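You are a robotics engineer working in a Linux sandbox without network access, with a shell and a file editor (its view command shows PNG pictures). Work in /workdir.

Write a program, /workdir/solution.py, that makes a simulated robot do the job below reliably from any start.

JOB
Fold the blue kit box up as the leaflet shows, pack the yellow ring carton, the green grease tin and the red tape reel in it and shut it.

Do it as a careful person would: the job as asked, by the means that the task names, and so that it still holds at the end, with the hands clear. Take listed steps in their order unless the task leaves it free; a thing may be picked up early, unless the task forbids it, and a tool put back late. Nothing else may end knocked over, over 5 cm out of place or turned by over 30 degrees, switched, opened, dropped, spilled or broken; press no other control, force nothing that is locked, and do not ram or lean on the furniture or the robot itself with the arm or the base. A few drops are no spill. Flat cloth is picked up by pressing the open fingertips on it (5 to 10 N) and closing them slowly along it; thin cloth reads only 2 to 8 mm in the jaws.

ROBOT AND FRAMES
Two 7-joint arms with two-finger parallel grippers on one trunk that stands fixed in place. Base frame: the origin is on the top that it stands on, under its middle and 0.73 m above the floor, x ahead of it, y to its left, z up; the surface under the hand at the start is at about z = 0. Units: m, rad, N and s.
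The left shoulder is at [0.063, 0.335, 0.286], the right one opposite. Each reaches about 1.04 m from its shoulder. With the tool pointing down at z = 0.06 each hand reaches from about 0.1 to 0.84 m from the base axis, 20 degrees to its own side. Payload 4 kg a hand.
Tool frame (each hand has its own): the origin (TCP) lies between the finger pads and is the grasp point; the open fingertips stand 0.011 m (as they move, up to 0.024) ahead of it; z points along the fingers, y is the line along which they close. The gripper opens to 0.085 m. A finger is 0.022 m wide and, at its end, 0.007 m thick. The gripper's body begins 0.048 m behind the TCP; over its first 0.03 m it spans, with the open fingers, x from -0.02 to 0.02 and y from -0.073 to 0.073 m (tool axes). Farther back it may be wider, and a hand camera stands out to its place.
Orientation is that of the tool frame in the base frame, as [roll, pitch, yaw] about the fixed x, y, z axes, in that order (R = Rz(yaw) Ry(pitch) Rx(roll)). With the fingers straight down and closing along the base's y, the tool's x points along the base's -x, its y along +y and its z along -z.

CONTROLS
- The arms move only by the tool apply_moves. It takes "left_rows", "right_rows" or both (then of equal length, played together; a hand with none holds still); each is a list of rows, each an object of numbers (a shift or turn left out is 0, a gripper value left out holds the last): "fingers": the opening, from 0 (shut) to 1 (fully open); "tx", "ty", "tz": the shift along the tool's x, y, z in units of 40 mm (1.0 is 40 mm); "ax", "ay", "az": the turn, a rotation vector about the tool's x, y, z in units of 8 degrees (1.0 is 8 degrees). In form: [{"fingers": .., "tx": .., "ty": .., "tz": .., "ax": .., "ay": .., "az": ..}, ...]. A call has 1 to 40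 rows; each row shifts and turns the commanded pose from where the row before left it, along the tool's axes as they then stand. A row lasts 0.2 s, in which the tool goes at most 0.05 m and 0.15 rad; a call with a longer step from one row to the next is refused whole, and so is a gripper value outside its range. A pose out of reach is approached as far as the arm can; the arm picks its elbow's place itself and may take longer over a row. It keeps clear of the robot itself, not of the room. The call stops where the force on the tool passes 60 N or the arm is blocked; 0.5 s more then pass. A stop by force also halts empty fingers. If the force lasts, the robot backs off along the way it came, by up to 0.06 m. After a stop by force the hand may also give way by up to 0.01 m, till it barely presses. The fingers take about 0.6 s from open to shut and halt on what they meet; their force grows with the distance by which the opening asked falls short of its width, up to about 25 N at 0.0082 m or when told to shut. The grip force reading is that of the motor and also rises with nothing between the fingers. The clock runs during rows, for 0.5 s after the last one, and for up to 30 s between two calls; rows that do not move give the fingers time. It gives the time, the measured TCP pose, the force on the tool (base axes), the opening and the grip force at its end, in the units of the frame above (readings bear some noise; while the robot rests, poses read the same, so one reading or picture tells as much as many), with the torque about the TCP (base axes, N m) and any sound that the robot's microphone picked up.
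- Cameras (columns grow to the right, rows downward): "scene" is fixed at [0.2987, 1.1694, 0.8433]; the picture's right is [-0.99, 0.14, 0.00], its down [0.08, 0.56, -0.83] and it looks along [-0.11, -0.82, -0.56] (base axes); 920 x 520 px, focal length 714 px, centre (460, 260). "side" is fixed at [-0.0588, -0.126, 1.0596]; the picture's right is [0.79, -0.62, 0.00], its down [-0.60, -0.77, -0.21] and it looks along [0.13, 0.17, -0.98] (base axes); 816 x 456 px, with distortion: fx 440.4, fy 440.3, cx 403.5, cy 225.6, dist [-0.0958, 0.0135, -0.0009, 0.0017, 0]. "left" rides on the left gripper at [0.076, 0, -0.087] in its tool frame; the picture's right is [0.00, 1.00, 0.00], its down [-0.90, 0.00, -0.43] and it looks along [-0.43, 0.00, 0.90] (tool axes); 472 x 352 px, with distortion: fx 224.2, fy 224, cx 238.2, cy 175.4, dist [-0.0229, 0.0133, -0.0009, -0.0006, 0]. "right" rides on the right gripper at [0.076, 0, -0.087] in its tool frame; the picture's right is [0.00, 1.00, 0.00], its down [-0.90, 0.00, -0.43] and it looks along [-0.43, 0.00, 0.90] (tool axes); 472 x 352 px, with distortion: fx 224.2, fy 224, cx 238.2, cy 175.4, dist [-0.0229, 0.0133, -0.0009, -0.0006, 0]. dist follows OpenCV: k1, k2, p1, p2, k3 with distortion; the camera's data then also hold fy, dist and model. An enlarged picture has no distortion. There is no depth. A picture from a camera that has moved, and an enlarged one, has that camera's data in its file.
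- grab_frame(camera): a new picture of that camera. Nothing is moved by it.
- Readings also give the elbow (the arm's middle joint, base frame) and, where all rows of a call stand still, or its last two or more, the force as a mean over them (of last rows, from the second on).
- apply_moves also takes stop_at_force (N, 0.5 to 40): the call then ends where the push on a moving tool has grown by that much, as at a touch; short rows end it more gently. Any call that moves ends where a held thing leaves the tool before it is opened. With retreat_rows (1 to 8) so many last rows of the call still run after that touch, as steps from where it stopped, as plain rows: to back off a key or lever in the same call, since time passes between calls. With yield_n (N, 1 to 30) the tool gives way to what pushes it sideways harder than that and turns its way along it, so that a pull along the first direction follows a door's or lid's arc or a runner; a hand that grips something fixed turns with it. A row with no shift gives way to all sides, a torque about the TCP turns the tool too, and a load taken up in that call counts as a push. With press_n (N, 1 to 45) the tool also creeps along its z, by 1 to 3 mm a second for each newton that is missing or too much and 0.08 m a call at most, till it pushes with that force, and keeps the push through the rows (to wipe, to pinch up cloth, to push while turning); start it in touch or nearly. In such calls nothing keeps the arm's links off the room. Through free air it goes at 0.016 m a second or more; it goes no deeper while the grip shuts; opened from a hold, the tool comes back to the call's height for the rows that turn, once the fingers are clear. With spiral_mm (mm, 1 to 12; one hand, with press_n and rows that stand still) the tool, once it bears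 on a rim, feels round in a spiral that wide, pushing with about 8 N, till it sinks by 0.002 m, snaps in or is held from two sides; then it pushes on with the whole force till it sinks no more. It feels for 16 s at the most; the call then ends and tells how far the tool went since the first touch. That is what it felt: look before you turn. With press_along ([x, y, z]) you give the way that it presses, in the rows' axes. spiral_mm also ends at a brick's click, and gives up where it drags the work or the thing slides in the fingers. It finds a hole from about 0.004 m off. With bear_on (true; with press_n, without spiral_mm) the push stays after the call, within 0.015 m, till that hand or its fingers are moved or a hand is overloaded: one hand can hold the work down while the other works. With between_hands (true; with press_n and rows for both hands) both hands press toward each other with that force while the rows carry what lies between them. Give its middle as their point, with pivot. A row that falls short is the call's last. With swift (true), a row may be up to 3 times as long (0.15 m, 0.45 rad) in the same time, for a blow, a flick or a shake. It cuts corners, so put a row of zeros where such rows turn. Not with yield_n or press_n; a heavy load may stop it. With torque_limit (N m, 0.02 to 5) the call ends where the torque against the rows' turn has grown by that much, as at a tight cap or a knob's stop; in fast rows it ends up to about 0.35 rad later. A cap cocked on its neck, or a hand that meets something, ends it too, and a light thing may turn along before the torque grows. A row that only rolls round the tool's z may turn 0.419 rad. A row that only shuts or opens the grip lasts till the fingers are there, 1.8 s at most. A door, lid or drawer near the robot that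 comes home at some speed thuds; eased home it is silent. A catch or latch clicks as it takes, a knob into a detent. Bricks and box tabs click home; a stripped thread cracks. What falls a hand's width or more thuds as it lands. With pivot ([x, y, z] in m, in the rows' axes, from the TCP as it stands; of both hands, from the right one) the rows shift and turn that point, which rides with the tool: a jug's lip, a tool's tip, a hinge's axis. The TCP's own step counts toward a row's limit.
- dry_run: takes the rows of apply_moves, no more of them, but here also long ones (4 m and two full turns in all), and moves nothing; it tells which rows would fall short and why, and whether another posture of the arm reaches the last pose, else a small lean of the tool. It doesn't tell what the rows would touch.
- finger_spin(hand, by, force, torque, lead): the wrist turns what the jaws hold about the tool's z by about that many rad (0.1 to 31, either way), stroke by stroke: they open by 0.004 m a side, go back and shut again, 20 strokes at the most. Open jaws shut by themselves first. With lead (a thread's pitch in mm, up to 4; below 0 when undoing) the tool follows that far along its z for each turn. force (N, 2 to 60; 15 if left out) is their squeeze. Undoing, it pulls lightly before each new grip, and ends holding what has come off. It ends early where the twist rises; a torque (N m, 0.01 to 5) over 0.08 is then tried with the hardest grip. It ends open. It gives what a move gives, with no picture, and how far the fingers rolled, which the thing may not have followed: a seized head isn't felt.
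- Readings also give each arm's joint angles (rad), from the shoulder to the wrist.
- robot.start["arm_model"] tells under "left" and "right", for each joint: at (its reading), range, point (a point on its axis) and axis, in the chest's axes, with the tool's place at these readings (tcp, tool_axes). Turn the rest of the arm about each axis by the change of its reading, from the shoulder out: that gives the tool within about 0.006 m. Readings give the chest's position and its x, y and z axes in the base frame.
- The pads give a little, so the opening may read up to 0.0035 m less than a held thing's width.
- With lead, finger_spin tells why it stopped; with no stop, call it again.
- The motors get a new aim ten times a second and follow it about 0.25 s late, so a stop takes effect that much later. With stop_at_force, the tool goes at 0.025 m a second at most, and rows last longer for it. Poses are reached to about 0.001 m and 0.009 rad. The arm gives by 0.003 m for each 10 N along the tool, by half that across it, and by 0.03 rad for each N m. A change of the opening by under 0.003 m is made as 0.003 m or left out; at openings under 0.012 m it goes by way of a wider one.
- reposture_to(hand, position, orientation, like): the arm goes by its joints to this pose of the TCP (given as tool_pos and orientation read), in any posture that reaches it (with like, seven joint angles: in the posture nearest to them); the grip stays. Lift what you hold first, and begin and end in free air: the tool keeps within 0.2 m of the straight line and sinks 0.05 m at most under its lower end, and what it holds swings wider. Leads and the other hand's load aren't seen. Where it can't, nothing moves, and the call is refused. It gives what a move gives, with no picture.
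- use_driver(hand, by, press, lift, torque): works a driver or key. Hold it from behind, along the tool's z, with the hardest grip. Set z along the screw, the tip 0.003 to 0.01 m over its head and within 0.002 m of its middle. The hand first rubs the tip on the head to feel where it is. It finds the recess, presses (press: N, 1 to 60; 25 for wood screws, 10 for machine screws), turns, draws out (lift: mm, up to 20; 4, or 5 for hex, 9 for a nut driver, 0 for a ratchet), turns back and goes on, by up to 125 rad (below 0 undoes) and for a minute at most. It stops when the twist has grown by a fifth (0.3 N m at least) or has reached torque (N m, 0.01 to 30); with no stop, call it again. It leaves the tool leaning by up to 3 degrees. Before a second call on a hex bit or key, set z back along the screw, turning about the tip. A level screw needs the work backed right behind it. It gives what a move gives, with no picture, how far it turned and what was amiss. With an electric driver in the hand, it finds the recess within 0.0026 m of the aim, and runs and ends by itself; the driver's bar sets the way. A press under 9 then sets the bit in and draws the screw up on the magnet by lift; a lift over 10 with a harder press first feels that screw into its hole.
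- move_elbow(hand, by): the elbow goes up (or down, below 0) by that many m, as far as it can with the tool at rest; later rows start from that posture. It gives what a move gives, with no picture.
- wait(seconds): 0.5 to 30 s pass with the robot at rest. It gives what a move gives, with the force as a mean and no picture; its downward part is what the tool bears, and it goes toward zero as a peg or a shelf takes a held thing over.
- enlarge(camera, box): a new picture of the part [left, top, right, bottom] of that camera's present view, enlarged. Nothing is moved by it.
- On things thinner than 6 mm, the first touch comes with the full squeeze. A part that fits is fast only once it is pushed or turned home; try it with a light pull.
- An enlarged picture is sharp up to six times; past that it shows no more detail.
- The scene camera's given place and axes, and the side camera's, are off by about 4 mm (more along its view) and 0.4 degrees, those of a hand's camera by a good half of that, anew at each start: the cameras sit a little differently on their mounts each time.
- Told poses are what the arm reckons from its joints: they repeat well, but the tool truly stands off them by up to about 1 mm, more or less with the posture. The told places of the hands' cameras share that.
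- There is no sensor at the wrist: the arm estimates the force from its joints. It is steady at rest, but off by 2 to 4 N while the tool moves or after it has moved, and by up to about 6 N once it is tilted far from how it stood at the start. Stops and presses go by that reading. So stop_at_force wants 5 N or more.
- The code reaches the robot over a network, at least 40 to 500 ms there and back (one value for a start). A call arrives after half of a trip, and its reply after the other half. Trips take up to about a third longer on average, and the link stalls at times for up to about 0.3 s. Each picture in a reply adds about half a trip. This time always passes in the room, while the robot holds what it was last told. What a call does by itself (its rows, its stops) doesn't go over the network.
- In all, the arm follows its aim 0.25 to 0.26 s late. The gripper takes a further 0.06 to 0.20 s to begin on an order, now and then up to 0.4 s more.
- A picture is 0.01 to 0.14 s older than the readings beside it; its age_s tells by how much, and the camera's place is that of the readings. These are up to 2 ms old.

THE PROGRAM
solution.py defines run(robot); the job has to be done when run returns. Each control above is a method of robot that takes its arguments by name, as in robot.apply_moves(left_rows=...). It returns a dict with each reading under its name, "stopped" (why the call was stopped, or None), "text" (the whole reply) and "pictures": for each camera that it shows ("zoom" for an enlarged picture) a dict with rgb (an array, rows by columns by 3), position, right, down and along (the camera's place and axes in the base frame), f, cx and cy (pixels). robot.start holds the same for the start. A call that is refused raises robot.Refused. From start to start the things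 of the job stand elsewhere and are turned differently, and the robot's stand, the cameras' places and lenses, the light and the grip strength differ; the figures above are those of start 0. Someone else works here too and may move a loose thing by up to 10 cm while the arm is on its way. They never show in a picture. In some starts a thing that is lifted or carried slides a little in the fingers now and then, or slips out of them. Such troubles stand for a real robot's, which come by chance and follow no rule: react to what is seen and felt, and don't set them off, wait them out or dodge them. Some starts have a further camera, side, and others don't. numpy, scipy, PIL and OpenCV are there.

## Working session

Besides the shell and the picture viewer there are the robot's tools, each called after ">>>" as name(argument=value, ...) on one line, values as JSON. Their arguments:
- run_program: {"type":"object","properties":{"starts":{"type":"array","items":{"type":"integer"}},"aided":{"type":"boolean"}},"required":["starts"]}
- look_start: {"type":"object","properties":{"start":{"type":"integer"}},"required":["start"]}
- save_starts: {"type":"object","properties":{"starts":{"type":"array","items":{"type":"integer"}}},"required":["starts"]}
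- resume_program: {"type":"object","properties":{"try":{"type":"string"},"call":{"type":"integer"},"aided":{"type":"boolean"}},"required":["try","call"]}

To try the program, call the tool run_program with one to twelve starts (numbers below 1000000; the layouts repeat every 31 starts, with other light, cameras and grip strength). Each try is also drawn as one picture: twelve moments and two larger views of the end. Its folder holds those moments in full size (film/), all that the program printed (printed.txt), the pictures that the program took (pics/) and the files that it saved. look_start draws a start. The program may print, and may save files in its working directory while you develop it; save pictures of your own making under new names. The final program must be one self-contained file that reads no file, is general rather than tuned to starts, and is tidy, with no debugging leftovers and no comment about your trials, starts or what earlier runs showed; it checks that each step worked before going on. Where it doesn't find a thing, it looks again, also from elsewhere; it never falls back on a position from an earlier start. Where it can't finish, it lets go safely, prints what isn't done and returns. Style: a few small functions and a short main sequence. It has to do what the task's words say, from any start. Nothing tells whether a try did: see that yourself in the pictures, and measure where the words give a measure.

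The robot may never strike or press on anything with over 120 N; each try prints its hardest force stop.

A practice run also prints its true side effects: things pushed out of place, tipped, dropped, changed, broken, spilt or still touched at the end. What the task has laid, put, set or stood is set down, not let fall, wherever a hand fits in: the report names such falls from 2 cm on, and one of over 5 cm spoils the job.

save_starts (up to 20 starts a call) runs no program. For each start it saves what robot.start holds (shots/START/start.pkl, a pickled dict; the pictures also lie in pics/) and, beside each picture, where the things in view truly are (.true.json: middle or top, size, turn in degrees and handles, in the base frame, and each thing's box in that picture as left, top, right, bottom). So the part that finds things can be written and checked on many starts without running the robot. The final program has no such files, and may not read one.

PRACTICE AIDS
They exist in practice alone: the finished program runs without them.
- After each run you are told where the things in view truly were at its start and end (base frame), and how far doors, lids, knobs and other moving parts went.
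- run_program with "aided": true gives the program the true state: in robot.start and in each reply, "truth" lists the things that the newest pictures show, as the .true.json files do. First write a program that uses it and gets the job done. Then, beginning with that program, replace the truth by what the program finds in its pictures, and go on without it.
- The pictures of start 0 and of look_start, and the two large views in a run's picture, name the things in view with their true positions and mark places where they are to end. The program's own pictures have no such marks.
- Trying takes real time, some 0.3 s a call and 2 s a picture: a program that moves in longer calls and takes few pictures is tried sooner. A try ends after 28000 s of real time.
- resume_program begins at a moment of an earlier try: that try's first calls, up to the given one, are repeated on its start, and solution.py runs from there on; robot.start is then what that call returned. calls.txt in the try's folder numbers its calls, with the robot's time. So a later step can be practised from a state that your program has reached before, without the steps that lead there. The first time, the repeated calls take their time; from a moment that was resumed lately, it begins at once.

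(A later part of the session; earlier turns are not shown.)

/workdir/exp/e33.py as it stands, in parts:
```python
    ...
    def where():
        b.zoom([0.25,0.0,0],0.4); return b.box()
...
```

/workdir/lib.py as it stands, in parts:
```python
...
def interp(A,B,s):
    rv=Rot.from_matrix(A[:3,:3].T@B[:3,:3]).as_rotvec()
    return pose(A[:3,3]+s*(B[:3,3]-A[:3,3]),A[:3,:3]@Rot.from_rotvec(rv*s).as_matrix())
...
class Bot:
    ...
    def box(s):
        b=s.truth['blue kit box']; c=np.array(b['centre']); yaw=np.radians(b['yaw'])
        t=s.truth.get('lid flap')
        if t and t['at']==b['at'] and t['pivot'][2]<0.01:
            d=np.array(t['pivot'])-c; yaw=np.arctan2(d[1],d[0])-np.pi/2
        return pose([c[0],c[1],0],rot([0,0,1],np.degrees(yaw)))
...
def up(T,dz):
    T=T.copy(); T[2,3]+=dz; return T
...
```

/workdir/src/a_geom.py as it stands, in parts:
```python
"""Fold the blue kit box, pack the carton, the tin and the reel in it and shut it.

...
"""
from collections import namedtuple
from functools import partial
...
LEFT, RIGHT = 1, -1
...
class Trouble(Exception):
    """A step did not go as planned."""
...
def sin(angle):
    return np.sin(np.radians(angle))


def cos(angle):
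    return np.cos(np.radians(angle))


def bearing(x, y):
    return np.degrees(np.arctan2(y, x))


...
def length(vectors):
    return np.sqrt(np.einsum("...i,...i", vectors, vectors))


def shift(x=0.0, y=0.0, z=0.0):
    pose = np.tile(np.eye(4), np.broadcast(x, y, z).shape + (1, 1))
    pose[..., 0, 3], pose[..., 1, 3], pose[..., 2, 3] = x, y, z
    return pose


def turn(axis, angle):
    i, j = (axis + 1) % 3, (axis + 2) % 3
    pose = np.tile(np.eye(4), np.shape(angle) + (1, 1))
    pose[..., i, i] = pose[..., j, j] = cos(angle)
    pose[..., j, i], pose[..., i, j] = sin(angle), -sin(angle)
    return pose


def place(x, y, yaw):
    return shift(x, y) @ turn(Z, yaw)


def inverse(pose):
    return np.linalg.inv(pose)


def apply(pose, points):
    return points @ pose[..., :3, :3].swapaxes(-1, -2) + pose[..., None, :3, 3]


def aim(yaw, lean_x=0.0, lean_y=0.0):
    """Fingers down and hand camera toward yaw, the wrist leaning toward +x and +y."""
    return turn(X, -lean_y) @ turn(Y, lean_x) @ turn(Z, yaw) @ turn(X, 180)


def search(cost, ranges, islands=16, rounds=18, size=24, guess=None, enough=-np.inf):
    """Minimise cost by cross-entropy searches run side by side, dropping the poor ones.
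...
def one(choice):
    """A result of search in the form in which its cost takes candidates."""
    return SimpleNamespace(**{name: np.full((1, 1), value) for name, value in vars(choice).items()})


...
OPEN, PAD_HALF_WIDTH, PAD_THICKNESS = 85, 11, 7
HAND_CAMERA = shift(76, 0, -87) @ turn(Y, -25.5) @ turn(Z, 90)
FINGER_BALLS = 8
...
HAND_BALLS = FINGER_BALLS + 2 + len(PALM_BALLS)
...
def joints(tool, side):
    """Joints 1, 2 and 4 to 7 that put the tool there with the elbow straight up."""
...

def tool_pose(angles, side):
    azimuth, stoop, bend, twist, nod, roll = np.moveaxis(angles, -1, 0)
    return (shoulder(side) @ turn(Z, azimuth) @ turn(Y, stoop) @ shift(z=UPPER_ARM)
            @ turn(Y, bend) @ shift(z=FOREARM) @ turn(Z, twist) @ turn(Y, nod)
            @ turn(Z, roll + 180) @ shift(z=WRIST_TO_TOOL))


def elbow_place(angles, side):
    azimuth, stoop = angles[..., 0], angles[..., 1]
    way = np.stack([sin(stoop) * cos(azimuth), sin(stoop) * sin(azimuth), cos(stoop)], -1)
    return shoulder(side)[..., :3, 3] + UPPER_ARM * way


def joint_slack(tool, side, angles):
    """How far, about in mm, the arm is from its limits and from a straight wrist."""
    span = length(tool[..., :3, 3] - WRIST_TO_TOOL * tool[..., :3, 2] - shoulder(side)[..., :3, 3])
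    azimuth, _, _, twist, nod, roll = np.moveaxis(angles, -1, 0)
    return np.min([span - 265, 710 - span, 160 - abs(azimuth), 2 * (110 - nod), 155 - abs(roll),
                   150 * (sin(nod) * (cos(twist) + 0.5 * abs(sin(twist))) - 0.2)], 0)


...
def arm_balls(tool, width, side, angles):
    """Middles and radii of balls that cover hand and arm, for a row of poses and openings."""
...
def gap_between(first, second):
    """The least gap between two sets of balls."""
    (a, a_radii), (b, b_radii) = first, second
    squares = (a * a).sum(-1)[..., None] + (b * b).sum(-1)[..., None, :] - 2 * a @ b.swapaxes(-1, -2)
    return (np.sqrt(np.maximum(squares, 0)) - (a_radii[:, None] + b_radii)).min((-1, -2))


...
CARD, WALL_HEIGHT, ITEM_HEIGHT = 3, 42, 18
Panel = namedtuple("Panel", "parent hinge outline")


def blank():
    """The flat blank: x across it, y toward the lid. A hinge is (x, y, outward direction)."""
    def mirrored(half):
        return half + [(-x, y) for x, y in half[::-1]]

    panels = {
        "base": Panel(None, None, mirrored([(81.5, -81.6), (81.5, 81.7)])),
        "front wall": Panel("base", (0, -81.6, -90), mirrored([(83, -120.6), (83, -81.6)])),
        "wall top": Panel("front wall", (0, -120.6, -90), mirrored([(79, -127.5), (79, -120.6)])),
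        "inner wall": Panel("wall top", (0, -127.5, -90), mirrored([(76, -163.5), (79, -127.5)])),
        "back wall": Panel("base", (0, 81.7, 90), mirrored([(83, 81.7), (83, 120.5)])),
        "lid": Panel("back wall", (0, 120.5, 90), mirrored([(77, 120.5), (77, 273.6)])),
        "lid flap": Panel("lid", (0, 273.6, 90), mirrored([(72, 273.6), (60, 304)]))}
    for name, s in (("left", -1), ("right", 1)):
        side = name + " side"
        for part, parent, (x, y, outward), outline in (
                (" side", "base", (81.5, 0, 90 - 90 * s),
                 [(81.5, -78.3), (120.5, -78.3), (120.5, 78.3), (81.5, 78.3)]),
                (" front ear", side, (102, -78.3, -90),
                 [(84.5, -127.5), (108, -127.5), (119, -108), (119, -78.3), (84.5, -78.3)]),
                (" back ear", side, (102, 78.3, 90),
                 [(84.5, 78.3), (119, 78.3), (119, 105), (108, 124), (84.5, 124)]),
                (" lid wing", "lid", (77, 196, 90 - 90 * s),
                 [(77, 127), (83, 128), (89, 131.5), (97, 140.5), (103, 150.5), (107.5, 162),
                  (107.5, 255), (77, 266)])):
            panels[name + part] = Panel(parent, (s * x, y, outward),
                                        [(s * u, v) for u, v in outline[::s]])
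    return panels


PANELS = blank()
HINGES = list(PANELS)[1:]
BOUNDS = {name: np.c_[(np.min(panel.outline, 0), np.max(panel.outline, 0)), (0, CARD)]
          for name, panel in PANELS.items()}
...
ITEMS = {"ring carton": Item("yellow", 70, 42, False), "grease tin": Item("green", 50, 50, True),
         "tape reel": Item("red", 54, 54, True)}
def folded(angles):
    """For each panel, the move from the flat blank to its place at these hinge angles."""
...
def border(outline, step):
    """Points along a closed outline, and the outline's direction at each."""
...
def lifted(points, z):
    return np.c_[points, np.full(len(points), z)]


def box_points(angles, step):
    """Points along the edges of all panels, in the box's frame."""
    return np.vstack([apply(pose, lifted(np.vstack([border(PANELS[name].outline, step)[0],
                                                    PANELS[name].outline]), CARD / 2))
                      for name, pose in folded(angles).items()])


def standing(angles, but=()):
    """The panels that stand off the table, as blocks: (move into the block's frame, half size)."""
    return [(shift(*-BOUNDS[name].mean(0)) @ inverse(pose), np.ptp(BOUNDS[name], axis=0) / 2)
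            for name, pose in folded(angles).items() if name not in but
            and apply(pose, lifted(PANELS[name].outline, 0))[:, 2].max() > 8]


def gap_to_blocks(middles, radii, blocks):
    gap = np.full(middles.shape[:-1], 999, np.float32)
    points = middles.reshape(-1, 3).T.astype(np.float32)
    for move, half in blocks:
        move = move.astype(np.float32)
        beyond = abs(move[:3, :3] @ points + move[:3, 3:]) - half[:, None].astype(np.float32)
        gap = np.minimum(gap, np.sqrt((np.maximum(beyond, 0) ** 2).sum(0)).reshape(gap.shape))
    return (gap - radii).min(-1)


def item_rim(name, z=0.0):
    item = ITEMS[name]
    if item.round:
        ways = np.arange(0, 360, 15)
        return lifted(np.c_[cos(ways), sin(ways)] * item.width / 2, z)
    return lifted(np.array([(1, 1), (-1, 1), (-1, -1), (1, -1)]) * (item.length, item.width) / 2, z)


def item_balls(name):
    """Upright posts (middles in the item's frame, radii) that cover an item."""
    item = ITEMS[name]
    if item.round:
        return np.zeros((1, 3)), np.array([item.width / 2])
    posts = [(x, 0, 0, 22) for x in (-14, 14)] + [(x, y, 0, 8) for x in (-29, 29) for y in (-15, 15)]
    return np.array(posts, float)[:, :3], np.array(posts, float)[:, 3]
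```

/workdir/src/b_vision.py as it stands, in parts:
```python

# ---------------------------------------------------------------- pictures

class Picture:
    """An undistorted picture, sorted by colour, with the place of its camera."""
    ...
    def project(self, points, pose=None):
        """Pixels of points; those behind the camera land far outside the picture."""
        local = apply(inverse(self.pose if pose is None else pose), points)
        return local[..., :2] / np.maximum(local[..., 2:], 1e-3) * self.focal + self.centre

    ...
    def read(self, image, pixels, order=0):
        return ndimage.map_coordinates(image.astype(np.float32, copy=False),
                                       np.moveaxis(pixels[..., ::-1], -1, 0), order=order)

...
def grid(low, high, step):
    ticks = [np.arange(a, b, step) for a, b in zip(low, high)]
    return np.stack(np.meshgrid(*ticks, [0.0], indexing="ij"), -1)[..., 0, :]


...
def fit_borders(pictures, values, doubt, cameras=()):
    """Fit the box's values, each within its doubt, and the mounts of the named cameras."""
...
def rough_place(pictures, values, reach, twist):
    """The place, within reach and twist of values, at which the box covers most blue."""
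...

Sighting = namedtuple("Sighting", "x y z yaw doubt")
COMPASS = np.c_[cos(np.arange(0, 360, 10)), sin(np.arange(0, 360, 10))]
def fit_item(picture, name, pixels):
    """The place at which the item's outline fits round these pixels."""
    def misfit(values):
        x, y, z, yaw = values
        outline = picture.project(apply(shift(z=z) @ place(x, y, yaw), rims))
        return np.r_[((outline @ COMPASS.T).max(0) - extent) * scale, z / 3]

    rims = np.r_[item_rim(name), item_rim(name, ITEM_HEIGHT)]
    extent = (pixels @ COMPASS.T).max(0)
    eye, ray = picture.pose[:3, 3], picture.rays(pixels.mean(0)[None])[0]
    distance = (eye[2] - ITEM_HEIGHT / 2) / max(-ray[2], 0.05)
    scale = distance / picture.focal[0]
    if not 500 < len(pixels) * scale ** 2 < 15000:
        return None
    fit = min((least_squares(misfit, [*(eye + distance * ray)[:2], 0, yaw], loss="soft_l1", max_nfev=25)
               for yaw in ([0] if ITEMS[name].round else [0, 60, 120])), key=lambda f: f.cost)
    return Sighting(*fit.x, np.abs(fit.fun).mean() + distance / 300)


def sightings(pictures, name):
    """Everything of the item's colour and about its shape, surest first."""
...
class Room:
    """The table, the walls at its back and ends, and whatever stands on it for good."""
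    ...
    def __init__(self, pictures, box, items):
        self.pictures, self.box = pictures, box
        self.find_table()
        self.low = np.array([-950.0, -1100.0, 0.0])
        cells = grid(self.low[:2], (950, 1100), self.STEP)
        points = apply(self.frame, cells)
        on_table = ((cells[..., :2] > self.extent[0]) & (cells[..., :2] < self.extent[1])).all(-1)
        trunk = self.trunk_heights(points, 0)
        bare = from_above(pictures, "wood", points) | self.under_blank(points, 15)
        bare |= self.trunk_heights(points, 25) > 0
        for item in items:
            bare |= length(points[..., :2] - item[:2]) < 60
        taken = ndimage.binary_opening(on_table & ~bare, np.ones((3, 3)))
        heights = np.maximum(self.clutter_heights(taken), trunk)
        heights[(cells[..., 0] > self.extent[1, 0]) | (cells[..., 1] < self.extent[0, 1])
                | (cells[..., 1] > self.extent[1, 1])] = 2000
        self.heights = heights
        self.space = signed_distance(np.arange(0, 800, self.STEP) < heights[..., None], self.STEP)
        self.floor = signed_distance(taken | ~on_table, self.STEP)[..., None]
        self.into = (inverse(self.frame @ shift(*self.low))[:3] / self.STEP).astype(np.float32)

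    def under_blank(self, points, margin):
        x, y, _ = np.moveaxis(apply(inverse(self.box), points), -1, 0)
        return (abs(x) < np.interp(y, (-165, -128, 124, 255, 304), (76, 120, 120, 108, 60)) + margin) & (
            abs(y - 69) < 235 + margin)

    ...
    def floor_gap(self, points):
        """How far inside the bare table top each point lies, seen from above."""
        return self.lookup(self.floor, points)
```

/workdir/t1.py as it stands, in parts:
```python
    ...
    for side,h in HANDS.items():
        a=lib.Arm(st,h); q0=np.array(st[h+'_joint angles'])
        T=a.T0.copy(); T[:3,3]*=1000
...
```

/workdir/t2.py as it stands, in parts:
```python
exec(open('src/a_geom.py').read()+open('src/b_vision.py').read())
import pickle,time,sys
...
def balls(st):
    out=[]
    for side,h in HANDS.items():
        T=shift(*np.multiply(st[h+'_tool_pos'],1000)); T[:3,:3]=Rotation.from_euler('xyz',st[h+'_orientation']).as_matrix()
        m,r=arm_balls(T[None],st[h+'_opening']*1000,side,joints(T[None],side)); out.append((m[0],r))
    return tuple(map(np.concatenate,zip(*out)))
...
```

View /workdir/v/m.png

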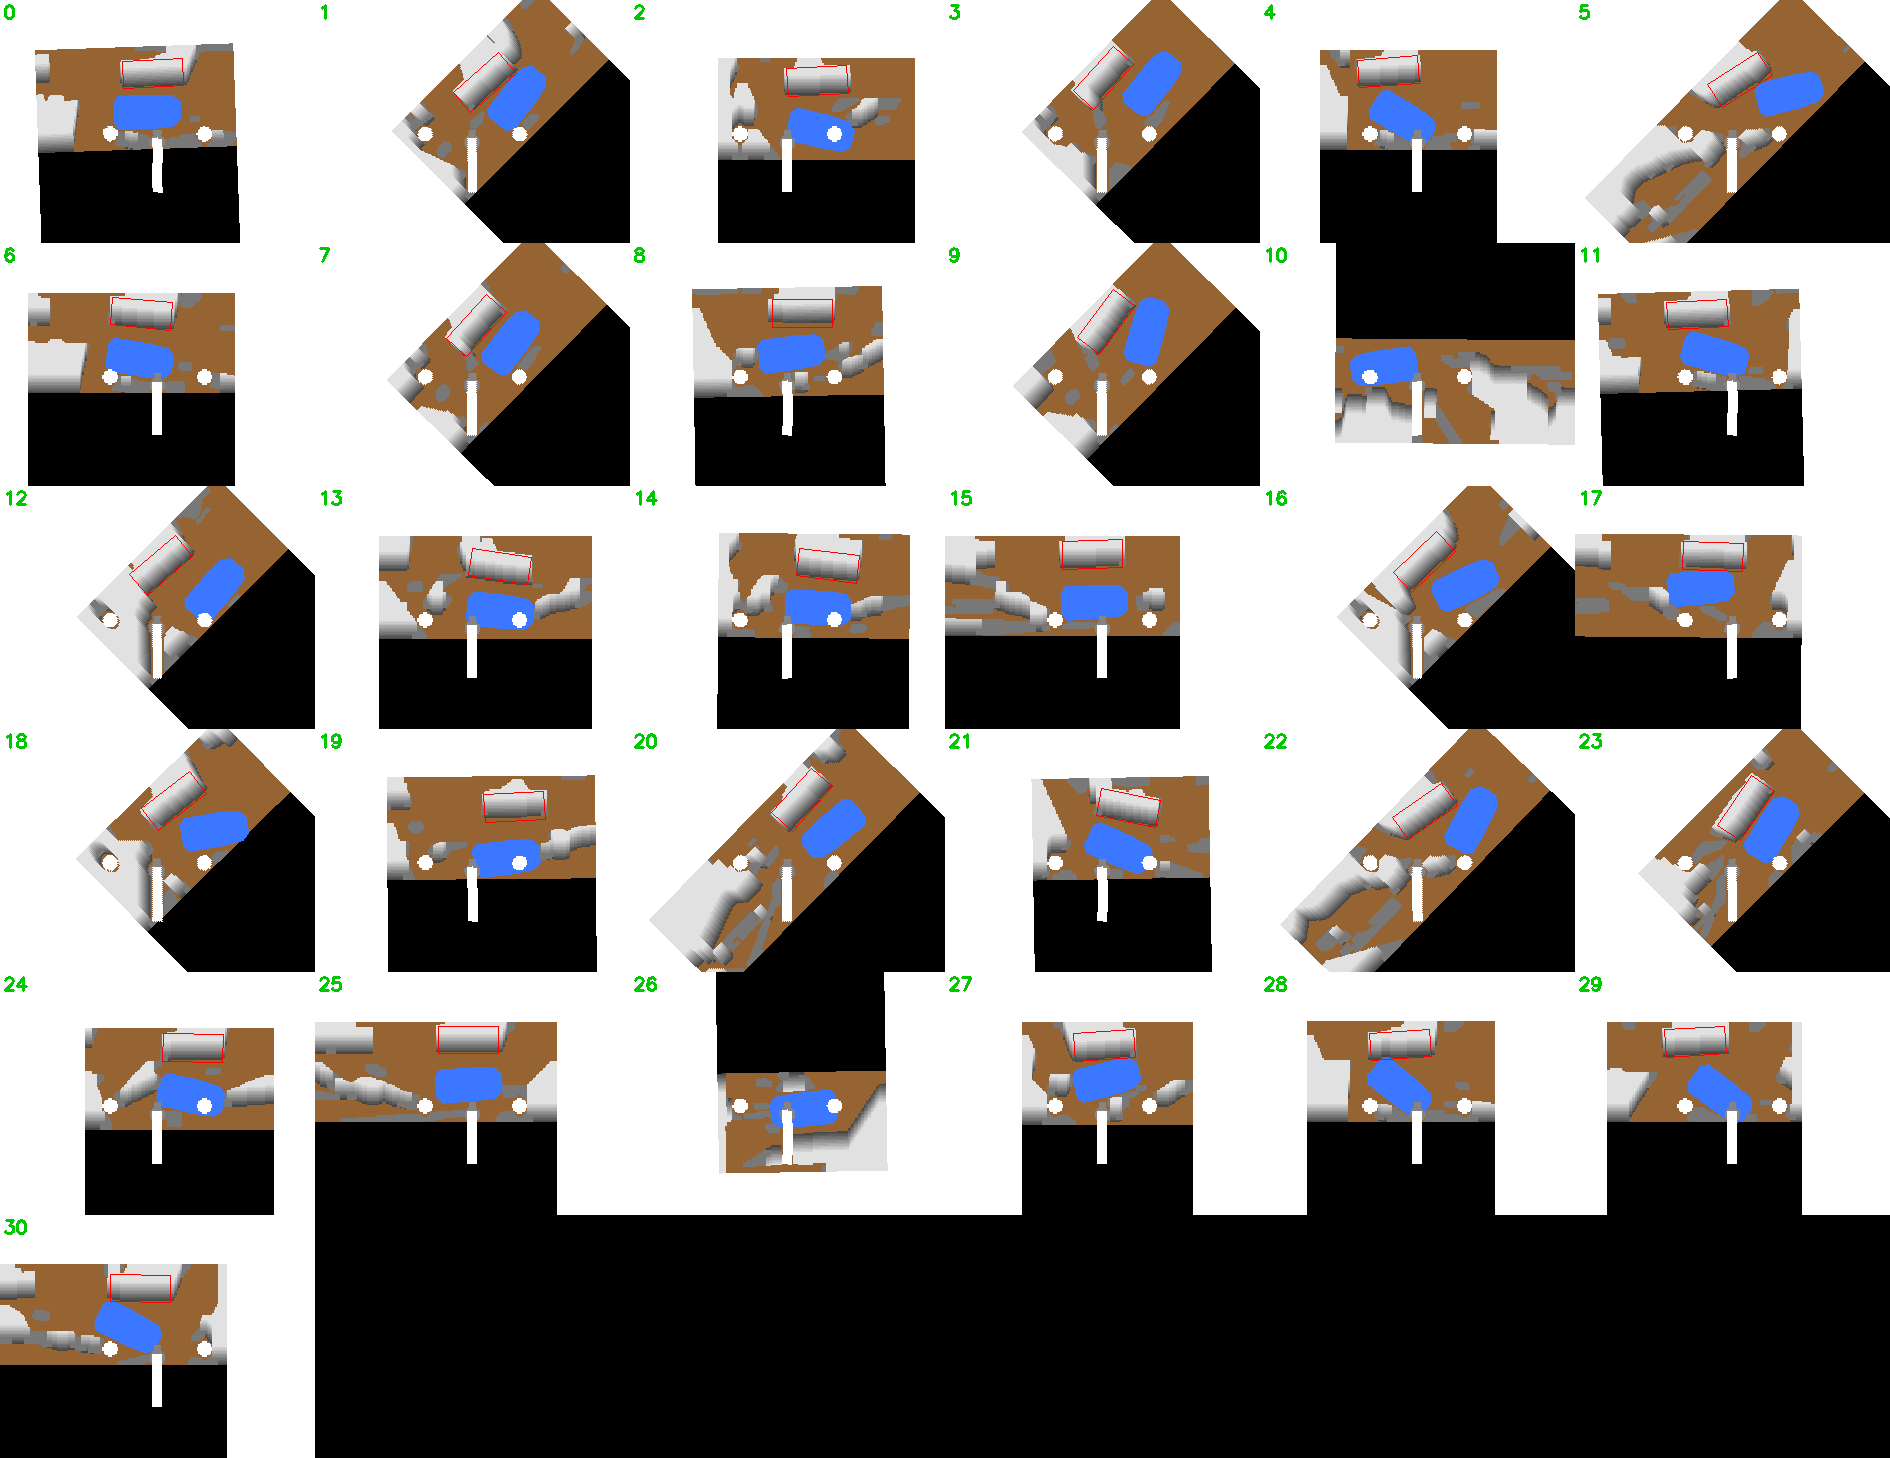

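```bash
cd /workdir; python3 - <<'EOF'
s=open('src/a_geom.py').read()
a=s.index('def standing('); 
s=s[:a]+'''def standing(angles, but=()):
    """The panels that stand off the table, as blocks in the box's frame."""
    return [Block(shift(*-BOUNDS[name].mean(0)) @ inverse(pose), np.ptp(BOUNDS[name], axis=0) / 2, 0)
            for name, pose in folded(angles).items() if name not in but
            and apply(pose, lifted(PANELS[name].outline, 0))[:, 2].max() > 8]


def item_block(name, pose):
    item = ITEMS[name]
    rounding = item.round * item.width / 2
    return Block(inverse(pose @ shift(z=ITEM_HEIGHT / 2)),
                 np.array([item.length / 2 - rounding, item.width / 2 - rounding, ITEM_HEIGHT / 2]), rounding)


def gap_to_blocks(middles, radii, blocks):
    """The least gap between each set of balls and the blocks."""
    points = middles.reshape(-1, 3).T.astype(np.float32)
    gap = np.full(points.shape[1], 999, np.float32)
    for into, half, rounding in blocks:
        into = into.astype(np.float32)
        x, y, z = abs(into[:3, :3] @ points + into[:3, 3:]) - half[:, None].astype(np.float32)
        flat = np.hypot(np.maximum(x, 0), np.maximum(y, 0)) + np.minimum(np.maximum(x, y), 0) - rounding
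        gap = np.minimum(gap, np.where(z > 0, np.hypot(np.maximum(flat, 0), z), flat))
    return (gap.reshape(middles.shape[:-1]) - radii).min(-1)


def item_rim(name, z=0.0):
    item = ITEMS[name]
    if item.round:
        ways = np.arange(0, 360, 15)
        return lifted(np.c_[cos(ways), sin(ways)] * item.width / 2, z)
    corners = np.array([(1, 1), (-1, 1), (-1, -1), (1, -1)]) * (item.length, item.width) / 2
    return lifted(np.r_[corners, border(corners, 20)[0]], z)
'''
s=s.replace('Panel = namedtuple("Panel", "parent hinge outline")','Panel = namedtuple("Panel", "parent hinge outline")\nBlock = namedtuple("Block", "into half rounding")')
s=s.replace('(77, 196, 90 - 90 * s)','(77, 208, 90 - 90 * s)').replace('from collections','import re\nfrom collections')
open('src/a_geom.py','w').write(s)
s=open('src/b_vision.py').read()
s=s.replace('''        x, y, z, yaw = values
        outline = picture.project(apply(shift(z=z) @ place(x, y, yaw), rims))
        return np.r_[((outline @ COMPASS.T).max(0) - extent) * scale, z / 3]''','''        outline = picture.project(apply(place(*values), rims))
        return ((outline @ COMPASS.T).max(0) - extent) * scale''')
s=s.replace('rims = np.r_[item_rim(name), item_rim(name, ITEM_HEIGHT)]','rims = np.r_[item_rim(name, 1), item_rim(name, ITEM_HEIGHT + 1)]').replace("[*(eye + distance * ray)[:2], 0, yaw]","[*(eye + distance * ray)[:2], yaw]").replace('"x y z yaw doubt"','"x y yaw doubt"')
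open('src/b_vision.py','w').write(s)
EOF
cat > src/c_motion.py <<'EOF'


# ---------------------------------------------------------------- moving the arms

FAST = 45
Step = namedtuple("Step", "poses widths speed")


def blend(a, b, share):
    """The pose that lies this share of the way from a to b."""
    pose = shift(*(a[:3, 3] + share * (b[:3, 3] - a[:3, 3])))
    twist = Rotation.from_matrix(a[:3, :3].T @ b[:3, :3]).as_rotvec()
    pose[:3, :3] = a[:3, :3] @ Rotation.from_rotvec(share * twist).as_matrix()
    return pose


def apart(a, b):
    """Distance and angle between two poses."""
    return length(a[:3, 3] - b[:3, 3]), np.degrees(Rotation.from_matrix(a[:3, :3].T @ b[:3, :3]).magnitude())


class Arms:
    """The robot's two arms, with the poses and openings that they were last told."""

    def __init__(self, robot):
        self.robot, self.readings, self.clicks = robot, robot.start, 0
        self.pose = {side: self.measured(side) for side in HANDS}
        self.width = {side: min(self.opening(side), OPEN) for side in HANDS}

    def reading(self, side, name):
        return np.array(self.readings[f"{HANDS[side]}_{name}"])

    def opening(self, side):
        return 1000 * float(self.reading(side, "opening"))

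    def measured(self, side):
        pose = shift(*1000 * self.reading(side, "tool_pos"))
        pose[:3, :3] = Rotation.from_euler("xyz", self.reading(side, "orientation")).as_matrix()
        return pose

    def balls(self, side):
        tool = self.measured(side)[None]
        middles, radii = arm_balls(tool, self.opening(side), side, joints(tool, side))
        return middles[0], radii

    def rows_for(self, steps):
        """The steps cut up into rows short enough for their speed."""
        rows, poses, widths = [], self.pose, self.width
        for step in steps:
            ahead, wider = {**poses, **step.poses}, {**widths, **step.widths}
            spans = np.array([apart(poses[side], ahead[side]) for side in HANDS]) / (step.speed, 8)
            count = max(1, int(np.ceil(spans.max() - 1e-6)))
            rows += [Step({side: blend(poses[side], ahead[side], share) for side in HANDS},
                          {side: widths[side] + share * (wider[side] - widths[side]) for side in HANDS},
                          step.speed) for share in np.arange(1, count + 1) / count]
            poses, widths = ahead, wider
        return rows

    def order(self, row, side):
        move = inverse(self.pose[side]) @ row.poses[side]
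        twist = np.degrees(Rotation.from_matrix(move[:3, :3]).as_rotvec())
        order = dict(zip(("tx", "ty", "tz", "ax", "ay", "az"), np.r_[move[:3, 3] / 40, twist / 8].tolist()))
        order["fingers"] = float(np.clip(row.widths[side] / OPEN, 0, 1))
        self.pose[side], self.width[side] = row.poses[side], row.widths[side]
        return order

    def play(self, steps, carrying=False):
        """Go through the steps. Card that leaves the fingers counts only while carrying."""
        self.pose, self.width = dict(self.pose), dict(self.width)
        rows = self.rows_for(steps)
        while rows:
            orders = {name + "_rows": [self.order(row, side) for row in rows[:40]]
                      for side, name in HANDS.items()}
            self.readings = self.robot.apply_moves(**orders)
            self.clicks += "".join(re.findall(r"heard: .*", self.readings["text"])).count("click")
            stopped = self.readings["stopped"]
            if not stopped:
                rows = rows[40:]
                continue
            self.pose = {side: self.measured(side) for side in HANDS}
            row = re.search(r"row (\d+)", stopped)
            if carrying or "left the tool" not in stopped:
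                self.width = {side: self.opening(side) if self.width[side] > 12 else self.width[side]
                              for side in HANDS}
                raise Trouble(stopped)
            rows = self.rows_for(rows[int(row.group(1)) if row else 40:])

    def raise_elbow(self, side, pose):
        """Take up this pose, close to the present one, with the elbow straight up."""
        azimuth, stoop, bend, twist, nod, roll = np.radians(joints(pose, side)).tolist()
        try:
            self.readings = self.robot.reposture_to(
                hand=HANDS[side], position=(pose[:3, 3] / 1000).tolist(),
                orientation=Rotation.from_matrix(pose[:3, :3]).as_euler("xyz").tolist(),
                like=[-side * azimuth, stoop, 0.0, bend, side * twist, nod, side * roll])
            self.pose[side] = pose
        except self.robot.Refused:
            self.readings = self.robot.move_elbow(hand=HANDS[side], by=0.2)

    def settle(self):
        """In free air: make up for rows that fell short and for an elbow that has wandered."""
        for side in HANDS:
            goal = self.pose[side]
            distance, angle = apart(goal, self.measured(side))
            if distance > 4 or angle > 2:
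                self.readings = self.robot.wait(seconds=0.5)
                self.pose[side] = self.measured(side)
                self.play([Step({side: goal}, {}, FAST)])
            if length(1000 * self.reading(side, "elbow") - elbow_place(joints(goal, side), side)) > 55:
                self.raise_elbow(side, goal)

    def get_ready(self):
        self.play([Step({side: shift(z=max(0, 320 - pose[2, 3])) @ pose
                         for side, pose in self.pose.items()}, {}, FAST)])
        for side in HANDS:
            angles = joints(self.pose[side], side)
            angles[5] = np.clip(side * np.degrees(self.reading(side, "joint angles")[6]), -130, 130)
            self.raise_elbow(side, tool_pose(angles, side))


# ---------------------------------------------------------------- what the robot knows

class World:
    """The arms, the room, the box (x, y, yaw and hinge angles) and the items, as last seen."""

    def __init__(self, robot):
        self.robot, self.arms = robot, Arms(robot)
        self.mounts = {camera: shift() for camera in robot.start["pictures"]}
        self.fixed_cameras = [camera for camera in self.mounts if camera not in HANDS.values()]
        self.box = np.r_[250.0, 0, 0, np.zeros(len(HINGES))]
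        self.items, self.packed, self.room = {}, [], None

    @property
    def frame(self):
        return place(*self.box[:3])

    @property
    def angles(self):
        return dict(zip(HINGES, self.box[3:]))

    def expect(self, angles):
        self.box = np.r_[self.box[:3], list({**self.angles, **angles}.values())]

    def item_pose(self, name):
        """An item's pose in the room. Packed items are kept in the box's frame."""
        pose = place(*self.items[name][:3])
        return self.frame @ shift(z=CARD) @ pose if name in self.packed else pose

    def picture(self, camera, reply=None):
        reply = reply or self.robot.grab_frame(camera=camera)
        balls = tuple(map(np.concatenate, zip(*map(self.arms.balls, HANDS))))
        return Picture(camera, reply["pictures"][camera], self.mounts[camera], balls)

    def pictures(self, cameras=HANDS.values()):
        return [self.picture(camera) for camera in cameras]


# ---------------------------------------------------------------- planning

WORKER, HELPER = 1, -1
HOVER, COMFORT = 75, 15
LOOK = None
Leg = namedtuple("Leg", "role blocks poses width speed")
Job = namedtuple("Job", "name ranges legs taste held", defaults=[None])
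Job.__doc__ = """Work for one or both hands, with the ranges of what is free to choose about it.

legs(p) lists the moves in the box's frame, each with the blocks that it has to clear,
taste(p) is the cost of straying from the easiest way, and held names an item that is moved."""


def room_slack(world, tool, side, angles, balls):
    """What the joints, the room and the table top leave to spare."""
    middles, radii = balls
    return [joint_slack(tool, side, angles), (world.room.gap(middles) - radii).min(-1) - 10,
            (middles[..., FINGER_BALLS:, 2] - radii[FINGER_BALLS:]).min(-1) - 10]


def tracks(legs):
    """For each role its poses, openings and blocks, and which of them holds at each moment."""
    legs = [leg for leg in legs if leg is not LOOK]
    roles = np.concatenate([[leg.role] * leg.poses.shape[1] for leg in legs])
    count = max(len(leg.poses) for leg in legs)
    result = {}
    for role in sorted(set(roles), reverse=True):
        own = [leg for leg in legs if leg.role == role]
        result[role] = SimpleNamespace(
            poses=np.concatenate([np.broadcast_to(leg.poses, (count, *leg.poses.shape[1:])) for leg in own], 1),
            widths=np.concatenate([np.broadcast_to(leg.width, leg.poses.shape[1]) for leg in own]),
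            blocks=[leg.blocks for leg in own for _ in range(leg.poses.shape[1])],
            at=np.maximum(np.cumsum(roles == role) - 1, 0))
    return result


def key_moments(legs, count=9):
    """A few moments that lie far apart and so stand for the whole job."""
    ends = np.hstack([apply(track.poses[0, track.at], np.array([(0, 0, 20), (0, 0, -200)])).reshape(-1, 6)
                      for track in tracks(legs).values()])
    moments = [0]
    for _ in range(count - 1):
        moments.append(length(ends[:, None] - ends[moments]).min(1).argmax())
    return sorted(set(moments))


def job_slack(world, job, p, moments=slice(None)):
    """What each candidate leaves to spare: in general, round each loose item, and its way there."""
    slack, way, balls = [], 0, []
    loose = {name: 999 for name in world.items if name not in world.packed and name != job.held}
    for role, track in tracks(job.legs(p)).items():
        side = p.side * role
        own, back = np.unique(track.at[moments], return_inverse=True)
        tool = p.frame @ track.poses[:, own]
        angles = joints(tool, side)
        middles, radii = arm_balls(tool, track.widths[own], side, angles)
        hand = middles[..., :HAND_BALLS, :], radii[:HAND_BALLS]
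        in_box = apply(inverse(p.frame), hand[0])
        slack += [spare.min(-1) for spare in room_slack(world, tool, side, angles, (middles, radii))]
        slack += [200 - np.ptp(angles[..., 5], axis=-1),
                  2 * np.min([gap_to_blocks(in_box[:, i], hand[1], track.blocks[k])
                              for i, k in enumerate(own)], 0) - 2]
        for name in loose:
            gap = gap_to_blocks(*hand, [item_block(name, world.item_pose(name))]).min(-1)
            loose[name] = np.minimum(loose[name], gap - 6)
        now = np.where(side > 0, *(joints(world.arms.pose[s], s) for s in HANDS))
        way = way + abs(angles[:, 0] - now).max(-1)
        balls.append((middles[:, back], radii))
    if len(balls) == 2:
        slack.append(gap_between(*balls).min(-1) - 4)
    return slack, loose, way


def box_way(world, p, shares):
    """Frames of the box on its way from where it is to the place in p."""
    x, y, yaw = world.box[:3]
    bow = 4 * shares * (1 - shares)
    return place(x + shares * p.dx + bow * p.bow_x, y + shares * p.dy + bow * p.bow_y, yaw + shares * p.dyaw)


def way_slack(world, p):
    """What the box leaves to spare on its way: in general, and round each loose item."""
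    outline = box_points(world.angles, 60)
    points = apply(box_way(world, p, np.linspace(0, 1, 7)), outline)
    slack = []
    for gap in (world.room.floor_gap(points).min(-1) - 5,
                world.room.gap(points[..., outline[:, 2] > 8, :]).min(-1, initial=99) - 10):
        slack += [gap[:, -1], (gap - np.minimum(gap[:, :1] - 20, 0)).min(-1) + 5]
    loose = {}
    for name in set(world.items) - set(world.packed):
        gap = gap_to_blocks(points * (1, 1, 0), 0, [item_block(name, world.item_pose(name))]) - 20
        loose[name] = (gap[:, 1:] - np.minimum(gap[:, :1], 0)).min(-1) + 3
    return slack, loose


def judge(world, job, p, moments=slice(None)):
    """Cost and least slack of each candidate, and the slack round each loose item."""
    moving = hasattr(p, "dx")
    p.frame = box_way(world, p, 1.0) if moving else world.frame[None, None]
    slack, loose, way = job_slack(world, job, p, moments)
    cost = np.ravel(job.taste(p)) + 0.012 * way
    if moving:
        more, swept = way_slack(world, p)
        slack += more
        loose = {name: np.minimum(gap, loose.get(name, 999)) for name, gap in swept.items()}
        cost = cost + np.ravel(0.01 * np.hypot(p.dx, p.dy) + 0.03 * abs(p.dyaw)
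                               + 0.03 * np.hypot(p.bow_x, p.bow_y))
    slack = np.array(slack)
    cost = cost + (4 * np.maximum(-slack, 0) + 0.3 * np.maximum(COMFORT - slack, 0)).sum(0)
    for gap in loose.values():
        cost = cost + 20 * (gap < 0) + 0.3 * np.clip(10 - gap, 0, 60)
    return cost, slack.min(0), loose


def plan(world, job, moving=False, effort=1):
    """The best way to do a job, where the box is or at a better place; None if there is none."""
    ranges = {"side": [LEFT, RIGHT], **job.ranges}
    if moving:
        ranges.update(dx=(-300, 300), dy=(-350, 350), dyaw=(-70, 70), bow_x=(-80, 80), bow_y=(-80, 80))
    typical = one(SimpleNamespace(**{name: max(values) for name, values in ranges.items()}))
    typical.frame = world.frame
    moments = key_moments(job.legs(typical))
    best, cost = search(lambda p: judge(world, job, p, moments)[0], ranges,
                        islands=16 * effort, rounds=18 + 6 * effort)
    choice = one(best)
    _, slack, loose = judge(world, job, choice)
    choice.cost, choice.slack = cost, slack[0]
    choice.in_the_way = [name for name, gap in loose.items() if gap < 0]
    return choice if choice.slack > -2 else None


def travel(world, goals, widths, held=None):
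    """Take the hands to their goals, by a way that keeps clear of everything."""
    arms = world.arms
    ends = {side: (joints(arms.pose[side], side), joints(goals.get(side, arms.pose[side]), side))
            for side in HANDS}
    blocks = [Block(block.into @ inverse(world.frame), *block[1:]) for block in standing(world.angles)]
    blocks += [item_block(name, world.item_pose(name)) for name in world.items if name != held]
    blocks.append(Block(shift(), np.array([2000, 2000, CARD]), 0))
    reach = {"pace": (-1, 1), **{f"{name} {bow} {joint}": (-size, size) for name in HANDS.values()
                                 for bow in (1, 2) for joint, size in enumerate((50, 40, 40, 30, 40, 60))}}

    def way(p, side, shares):
        start, end = ends[side]
        bows = [np.stack([getattr(p, f"{HANDS[side]} {bow} {j}") for j in range(6)], -1) for bow in (1, 2)]
        s, paced = shares[:, None], (shares + side * p.pace * shares * (1 - shares))[..., None]
        return start + paced * (end - start) + 6.75 * s * (1 - s) * ((1 - s) * bows[0] + s * bows[1])

    def shortfall(p, shares):
        slack, balls = [], []
        for side in HANDS:
            angles = way(p, side, shares)
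            tool = tool_pose(angles, side)
            balls.append(arm_balls(tool, max(arms.width[side], widths.get(side, 0)), side, angles))
            load = 22 * bool(held) * (np.arange(HAND_BALLS) < 4)
            slack += room_slack(world, tool, side, angles, balls[-1])
            slack[-3] = slack[-3] + 20
            slack.append(gap_to_blocks(balls[-1][0][..., :HAND_BALLS, :], balls[-1][1][:HAND_BALLS] + load, blocks))
        slack = np.array(slack + [gap_between(*balls)])
        wanted = np.minimum(slack[..., :1] + 100 * shares, slack[..., -1:] + 100 * (1 - shares))
        least = np.minimum(np.minimum(slack[..., :1], slack[..., -1:]) - 3, 8)
        return np.maximum(np.minimum(wanted, 22) - slack, 0).max(-1).sum(0), (least - slack).max((0, 2))

    def cost(p):
        uneasy, short = shortfall(p, np.linspace(0, 1, 17))
        return uneasy + 5 * np.maximum(short, 0) + 0.03 * sum(abs(v[:, 0]) for v in vars(p).values())

    straight = dict.fromkeys(reach, 0.0)
    choice = one(SimpleNamespace(**straight))
    for effort in (4, 8, 16, None):
        if cost(choice)[0] < 3 or effort != 4 and shortfall(choice, np.linspace(0, 1, 60))[1][0] <= 1:
            break
        if not effort:
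            raise Trouble("no free way for the arms")
        choice = one(search(cost, reach, effort, rounds=14 + effort, size=32, guess=straight)[0])
    fine = np.linspace(0, 1, 121)
    poses = {side: tool_pose(way(choice, side, fine)[0], side) for side in HANDS}
    rows = np.cumsum([0] + [1e-6 + max(np.max(np.divide(apart(*poses[side][i:i + 2]), (FAST - 4, 7.2)))
                                       for side in HANDS) for i in range(len(fine) - 1)])
    shares = np.interp(np.linspace(0, rows[-1], int(rows[-1]) + 2)[1:], rows, fine)
    poses = {side: tool_pose(way(choice, side, shares)[0], side) for side in HANDS}
    arms.play([Step({side: poses[side][i] for side in HANDS}, widths, FAST) for i in range(len(shares))],
              carrying=bool(held))
    arms.settle()


def free_hand(p, role):
    """A hand anywhere above the table, by the values of FREE_HAND."""
    x, y, z, yaw, lean, sway = (getattr(p, f"{name}{role}") for name in FREE_HAND)
    return inverse(p.frame) @ shift(x, y, z) @ turn(Z, yaw) @ aim(0, lean, sway)


FREE_HAND = {"x": (-100, 750), "y": (-750, 750), "z": (90, 380), "yaw": (-200, 200),
             "lean": (-45, 30), "sway": (-25, 25)}


def free_ranges(*roles):
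    return {f"{name}{role}": span for role in roles for name, span in FREE_HAND.items()}


def in_view(tool, points, reach):
    """How well, from 0 to 1, the hand's camera sees each point above its fingers."""
    x, y, z = np.moveaxis(apply(inverse(tool @ HAND_CAMERA), points), -1, 0)
    outside = np.max([abs(x) - 0.9 * z, y - 0.2 * z, -y - 0.68 * z, length(np.stack([x, y, z], -1)) - reach], 0)
    return 1 / (1 + np.maximum(outside, 0) / 40)


def view_job(world, worth):
    """Both hands go where their cameras see most; worth rates their poses in the room."""
    blocks = [Block(into, half + 25, 0) for into, half, _ in standing(world.angles)]
    return Job("look round", {"side": [LEFT], **free_ranges(WORKER, HELPER)},
               lambda p: [Leg(role, blocks, free_hand(p, role), OPEN, FAST) for role in (WORKER, HELPER)],
               lambda p: -worth({role: (p.frame @ free_hand(p, role))[:, 0] for role in (LEFT, RIGHT)}))


def go_to_start(world, job, choice):
    starts = {int(choice.side[0, 0]) * role: track for role, track in tracks(job.legs(choice)).items()}
    travel(world, {side: world.frame @ track.poses[0, 0] for side, track in starts.items()},
           {side: track.widths[0] for side, track in starts.items()})


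def look_from(world, worth):
    job = view_job(world, worth)
    choice = plan(world, job)
    if choice:
        go_to_start(world, job, choice)
    return world.pictures()


def survey(world):
    """Map the table, find the blank and the items, and learn how the hand cameras really sit."""
    seen = [world.picture(camera, world.robot.start) for camera in world.mounts]
    world.box = rough_place(seen, world.box, 550, 200)
    world.arms.get_ready()
    cells = grid((-250, -850), (800, 850), 45).reshape(-1, 3)
    cells = cells[length(cells - world.frame[:3, 3]) < 600]
    yaws = {side: [] for side in HANDS}
    for round_ in range(4):
        for name in ITEMS:
            for sighting in sightings(seen, name)[:1]:
                world.items[name] = sighting
        world.room = Room(seen, world.frame, world.items.values())
        if round_ == 3:
            break
        outline = apply(world.frame, box_points(world.angles, 90))
        cells = cells[(world.room.floor_gap(cells) < 0) & world.room.on_table(cells)]

        def worth(tools):
            value = 0.5 * np.max([in_view(tool, cells, 750) for tool in tools.values()], 0).sum(-1)
            for side, tool in tools.items():
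                turned = [cos(bearing(tool[:, 0, 0], tool[:, 1, 0]) - yaw) for yaw in yaws[side]]
                value += 40 * in_view(tool, outline, 450 - 40 * round_).mean(-1) - 12 * sum(turned)
            return value

        seen += look_from(world, worth) + world.pictures(world.fixed_cameras if round_ != 1 else [])
        for side, tool in world.arms.pose.items():
            yaws[side].append(bearing(tool[0, 0], tool[1, 0]))
            cells = cells[in_view(tool, cells, 750) < 1]
        world.box = rough_place(seen[-4:], world.box, 130, 30)
    close = [picture for picture in seen if picture.camera in HANDS.values()]
    doubt = np.r_[20, 20, 5, np.full(len(HINGES), 0.01)]
    world.box, mounts = fit_borders(close, world.box, doubt, list(HANDS.values()))
    world.mounts.update(mounts)
EOF
python3 - <<'EOF'
s=open('/workdir/src/b_vision.py').read()
s=s.replace("        on_table = ((cells[..., :2] > self.extent[0]) & (cells[..., :2] < self.extent[1])).all(-1)\n","        on_table = self.on_table(points)\n")
s=s.replace("    def under_blank(","""    def on_table(self, points):
        points = apply(inverse(self.frame), points)[..., :2]
        return ((points > self.extent[0]) & (points < self.extent[1])).all(-1)

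    def under_blank(""")
open('/workdir/src/b_vision.py','w').write(s)
EOF
cat > src/dev.py <<'EOF'


# ================================================================ development only
import pickle, time, os
np.set_printoptions(precision=1, suppress=True, linewidth=200)


class Tap:
    """Wraps the robot: keeps the truth, and the pictures with their readings."""
    def __init__(self, robot):
        self.r, self.start, self.Refused = robot, robot.start, robot.Refused
        self.truth, self.n, self.shots, self.now = {}, 0, [], 0
        self.note(robot.start)

    def note(self, reply):
        self.now = reply.get('time', self.now)
        for t in reply.get('truth') or []:
            self.truth[t['name'].replace('blue kit box ', '')] = dict(t, at=self.now)
        return reply

    def __getattr__(self, name):
        def call(**k):
            self.n += 1
            return self.note(getattr(self.r, name)(**k))
        return call
EOF
cat > exp/s1.py <<'EOF'
def run(robot):
    tap=Tap(robot); log=[]
    orig=World.picture
    def picture(self,camera,reply=None):
        reply=reply or self.robot.grab_frame(camera=camera)
        d=dict(reply['pictures'][camera]); d['rgb']=cv2.imencode('.png',d['rgb'])[1]
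        log.append((camera,d,{k:v for k,v in self.arms.readings.items() if k!='pictures'}))
        if camera=='left': print(tap.n,f'{tap.now:.0f}',[length(1000*self.arms.reading(s,'elbow')-elbow_place(joints(self.arms.pose[s],s),s)).round() for s in HANDS])
        return orig(self,camera,reply)
    World.picture=picture
    w=World(tap)
    try: survey(w)
    finally: pickle.dump(log,open('survey.pkl','wb'))
    print(w.box[:3],{k:np.round(v,1) for k,v in w.items.items()},time.process_time())
EOF
cat > fake.py <<'EOF'
import pickle,numpy as np
from scipy.spatial.transform import Rotation
class Fake:
    class Refused(Exception): pass
    def __init__(s,n,G,drop=()):
        s.G=G; s.start=pickle.load(open(f'/workdir/shots/{n}/start.pkl','rb')); s.st=dict(s.start); s.t=0; s.calls=0; s.pics=0
        for k in drop: s.start['pictures'].pop(k,None)
    def put(s,h,p,R):
        side=1 if h=='left' else -1; T=s.G['shift'](*p*1000); T[:3,:3]=R
        s.st[h+'_tool_pos']=p; s.st[h+'_orientation']=Rotation.from_matrix(R).as_euler('xyz'); s.st[h+'_elbow']=s.G['elbow_place'](s.G['joints'](T,side),side)/1000
    def reply(s,dt): s.t+=dt; s.calls+=1; s.st['time']=s.t; return dict(s.st,stopped=None,text='')
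    def apply_moves(s,**k):
        for h in('left','right'):
            p=np.array(s.st[h+'_tool_pos']); R=Rotation.from_euler('xyz',s.st[h+'_orientation']).as_matrix()
            for r in k.get(h+'_rows',[]):
                t=np.array([r['tx'],r['ty'],r['tz']])*.04; a=np.radians([r['ax'],r['ay'],r['az']])*8
                assert np.linalg.norm(t)<=.05 and np.linalg.norm(a)<=.15
                p=p+R@t; R=R@Rotation.from_rotvec(a).as_matrix(); s.st[h+'_opening']=r['fingers']*.085
            s.put(h,p,R)
        return s.reply(.8+.2*len(k['left_rows']))
    def reposture_to(s,hand,position,orientation,like): s.put(hand,np.array(position),Rotation.from_euler('xyz',orientation).as_matrix()); return s.reply(4)
    def wait(s,seconds): return s.reply(seconds)
    def grab_frame(s,camera): s.pics+=1; s.t+=.4; return dict(s.st,pictures=s.start['pictures'])
EOF
cat > t3.py <<'EOF'
import sys
exec(''.join(open(f'src/{f}.py').read() for f in('a_geom','b_vision','c_motion','dev')))
from fake import Fake
for n in map(int,sys.argv[1:]):
    f=Fake(n,globals(),['side']); w=World(f); t0=time.time()
    o=plan
    def plan(*a,**k):
        t=time.time(); c=o(*a,**k); print('  plan',round(time.time()-t,1),c and (round(c.cost),round(c.slack))); return c
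    ot=travel
    def travel(*a,**k):
        t=time.time(); t1=f.t; ot(*a,**k); print('  travel',round(time.time()-t,1),round(f.t-t1,1),[w.arms.pose[s][:3,3].round() for s in HANDS])
    survey(w); print(n,f.t,time.time()-t0,w.box[:3]); plan=o; travel=ot
EOF
python3 t3.py 0 1 26
```

```text
  plan 0.2 (-116, 34)
  travel 0.0 5.6 [array([286., 249., 206.]), array([232., 103., 286.])]
  plan 0.2 (-99, 17)
  travel 0.0 5.8 [array([244., 184., 259.]), array([197.,  59., 209.])]
  plan 0.2 (-75, 18)
  travel 0.7 4.6 [array([181.,  89., 209.]), array([335.,  72., 155.])]
0 28.199999999999996 7.654064655303955 [215.9 140.1 181.5]
  plan 0.2 (-111, 29)
  travel 0.0 7.2 [array([ 276., -229.,  202.]), array([ 232., -392.,  236.])]
  plan 0.2 (-99, 20)
  travel 0.0 5.8 [array([ 257., -252.,  180.]), array([ 387., -343.,  186.])]
  plan 0.2 (-76, 21)
  travel 0.7 2.4 [array([ 318., -236.,  177.]), array([ 299., -351.,  194.])]
1 27.599999999999987 9.005691766738892 [ 256.8 -271.6 -127.9]
  plan 0.2 (-111, 16)
  travel 1.8 7.4 [array([116., -51., 247.]), array([  37., -159.,  264.])]
  plan 0.2 (-97, 20)Traceback (most recent call last):
  File "/workdir/t3.py", line 12, in <module>
    survey(w); print(n,f.t,time.time()-t0,w.box[:3]); plan=o; travel=ot
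    ~~~~~~^^^
  File "<string>", line 1083, in survey
  File "<string>", line 1054, in look_from
  File "<string>", line 1046, in go_to_start
  File "/workdir/t3.py", line 11, in travel
    t=time.time(); t1=f.t; ot(*a,**k); print('  travel',round(time.time()-t,1),round(f.t-t1,1),[w.arms.pose[s][:3,3].round() for s in HANDS])
                           ~~^^^^^^^^
  File "<string>", line 1002, in travel
Trouble: no free way for the arms
```

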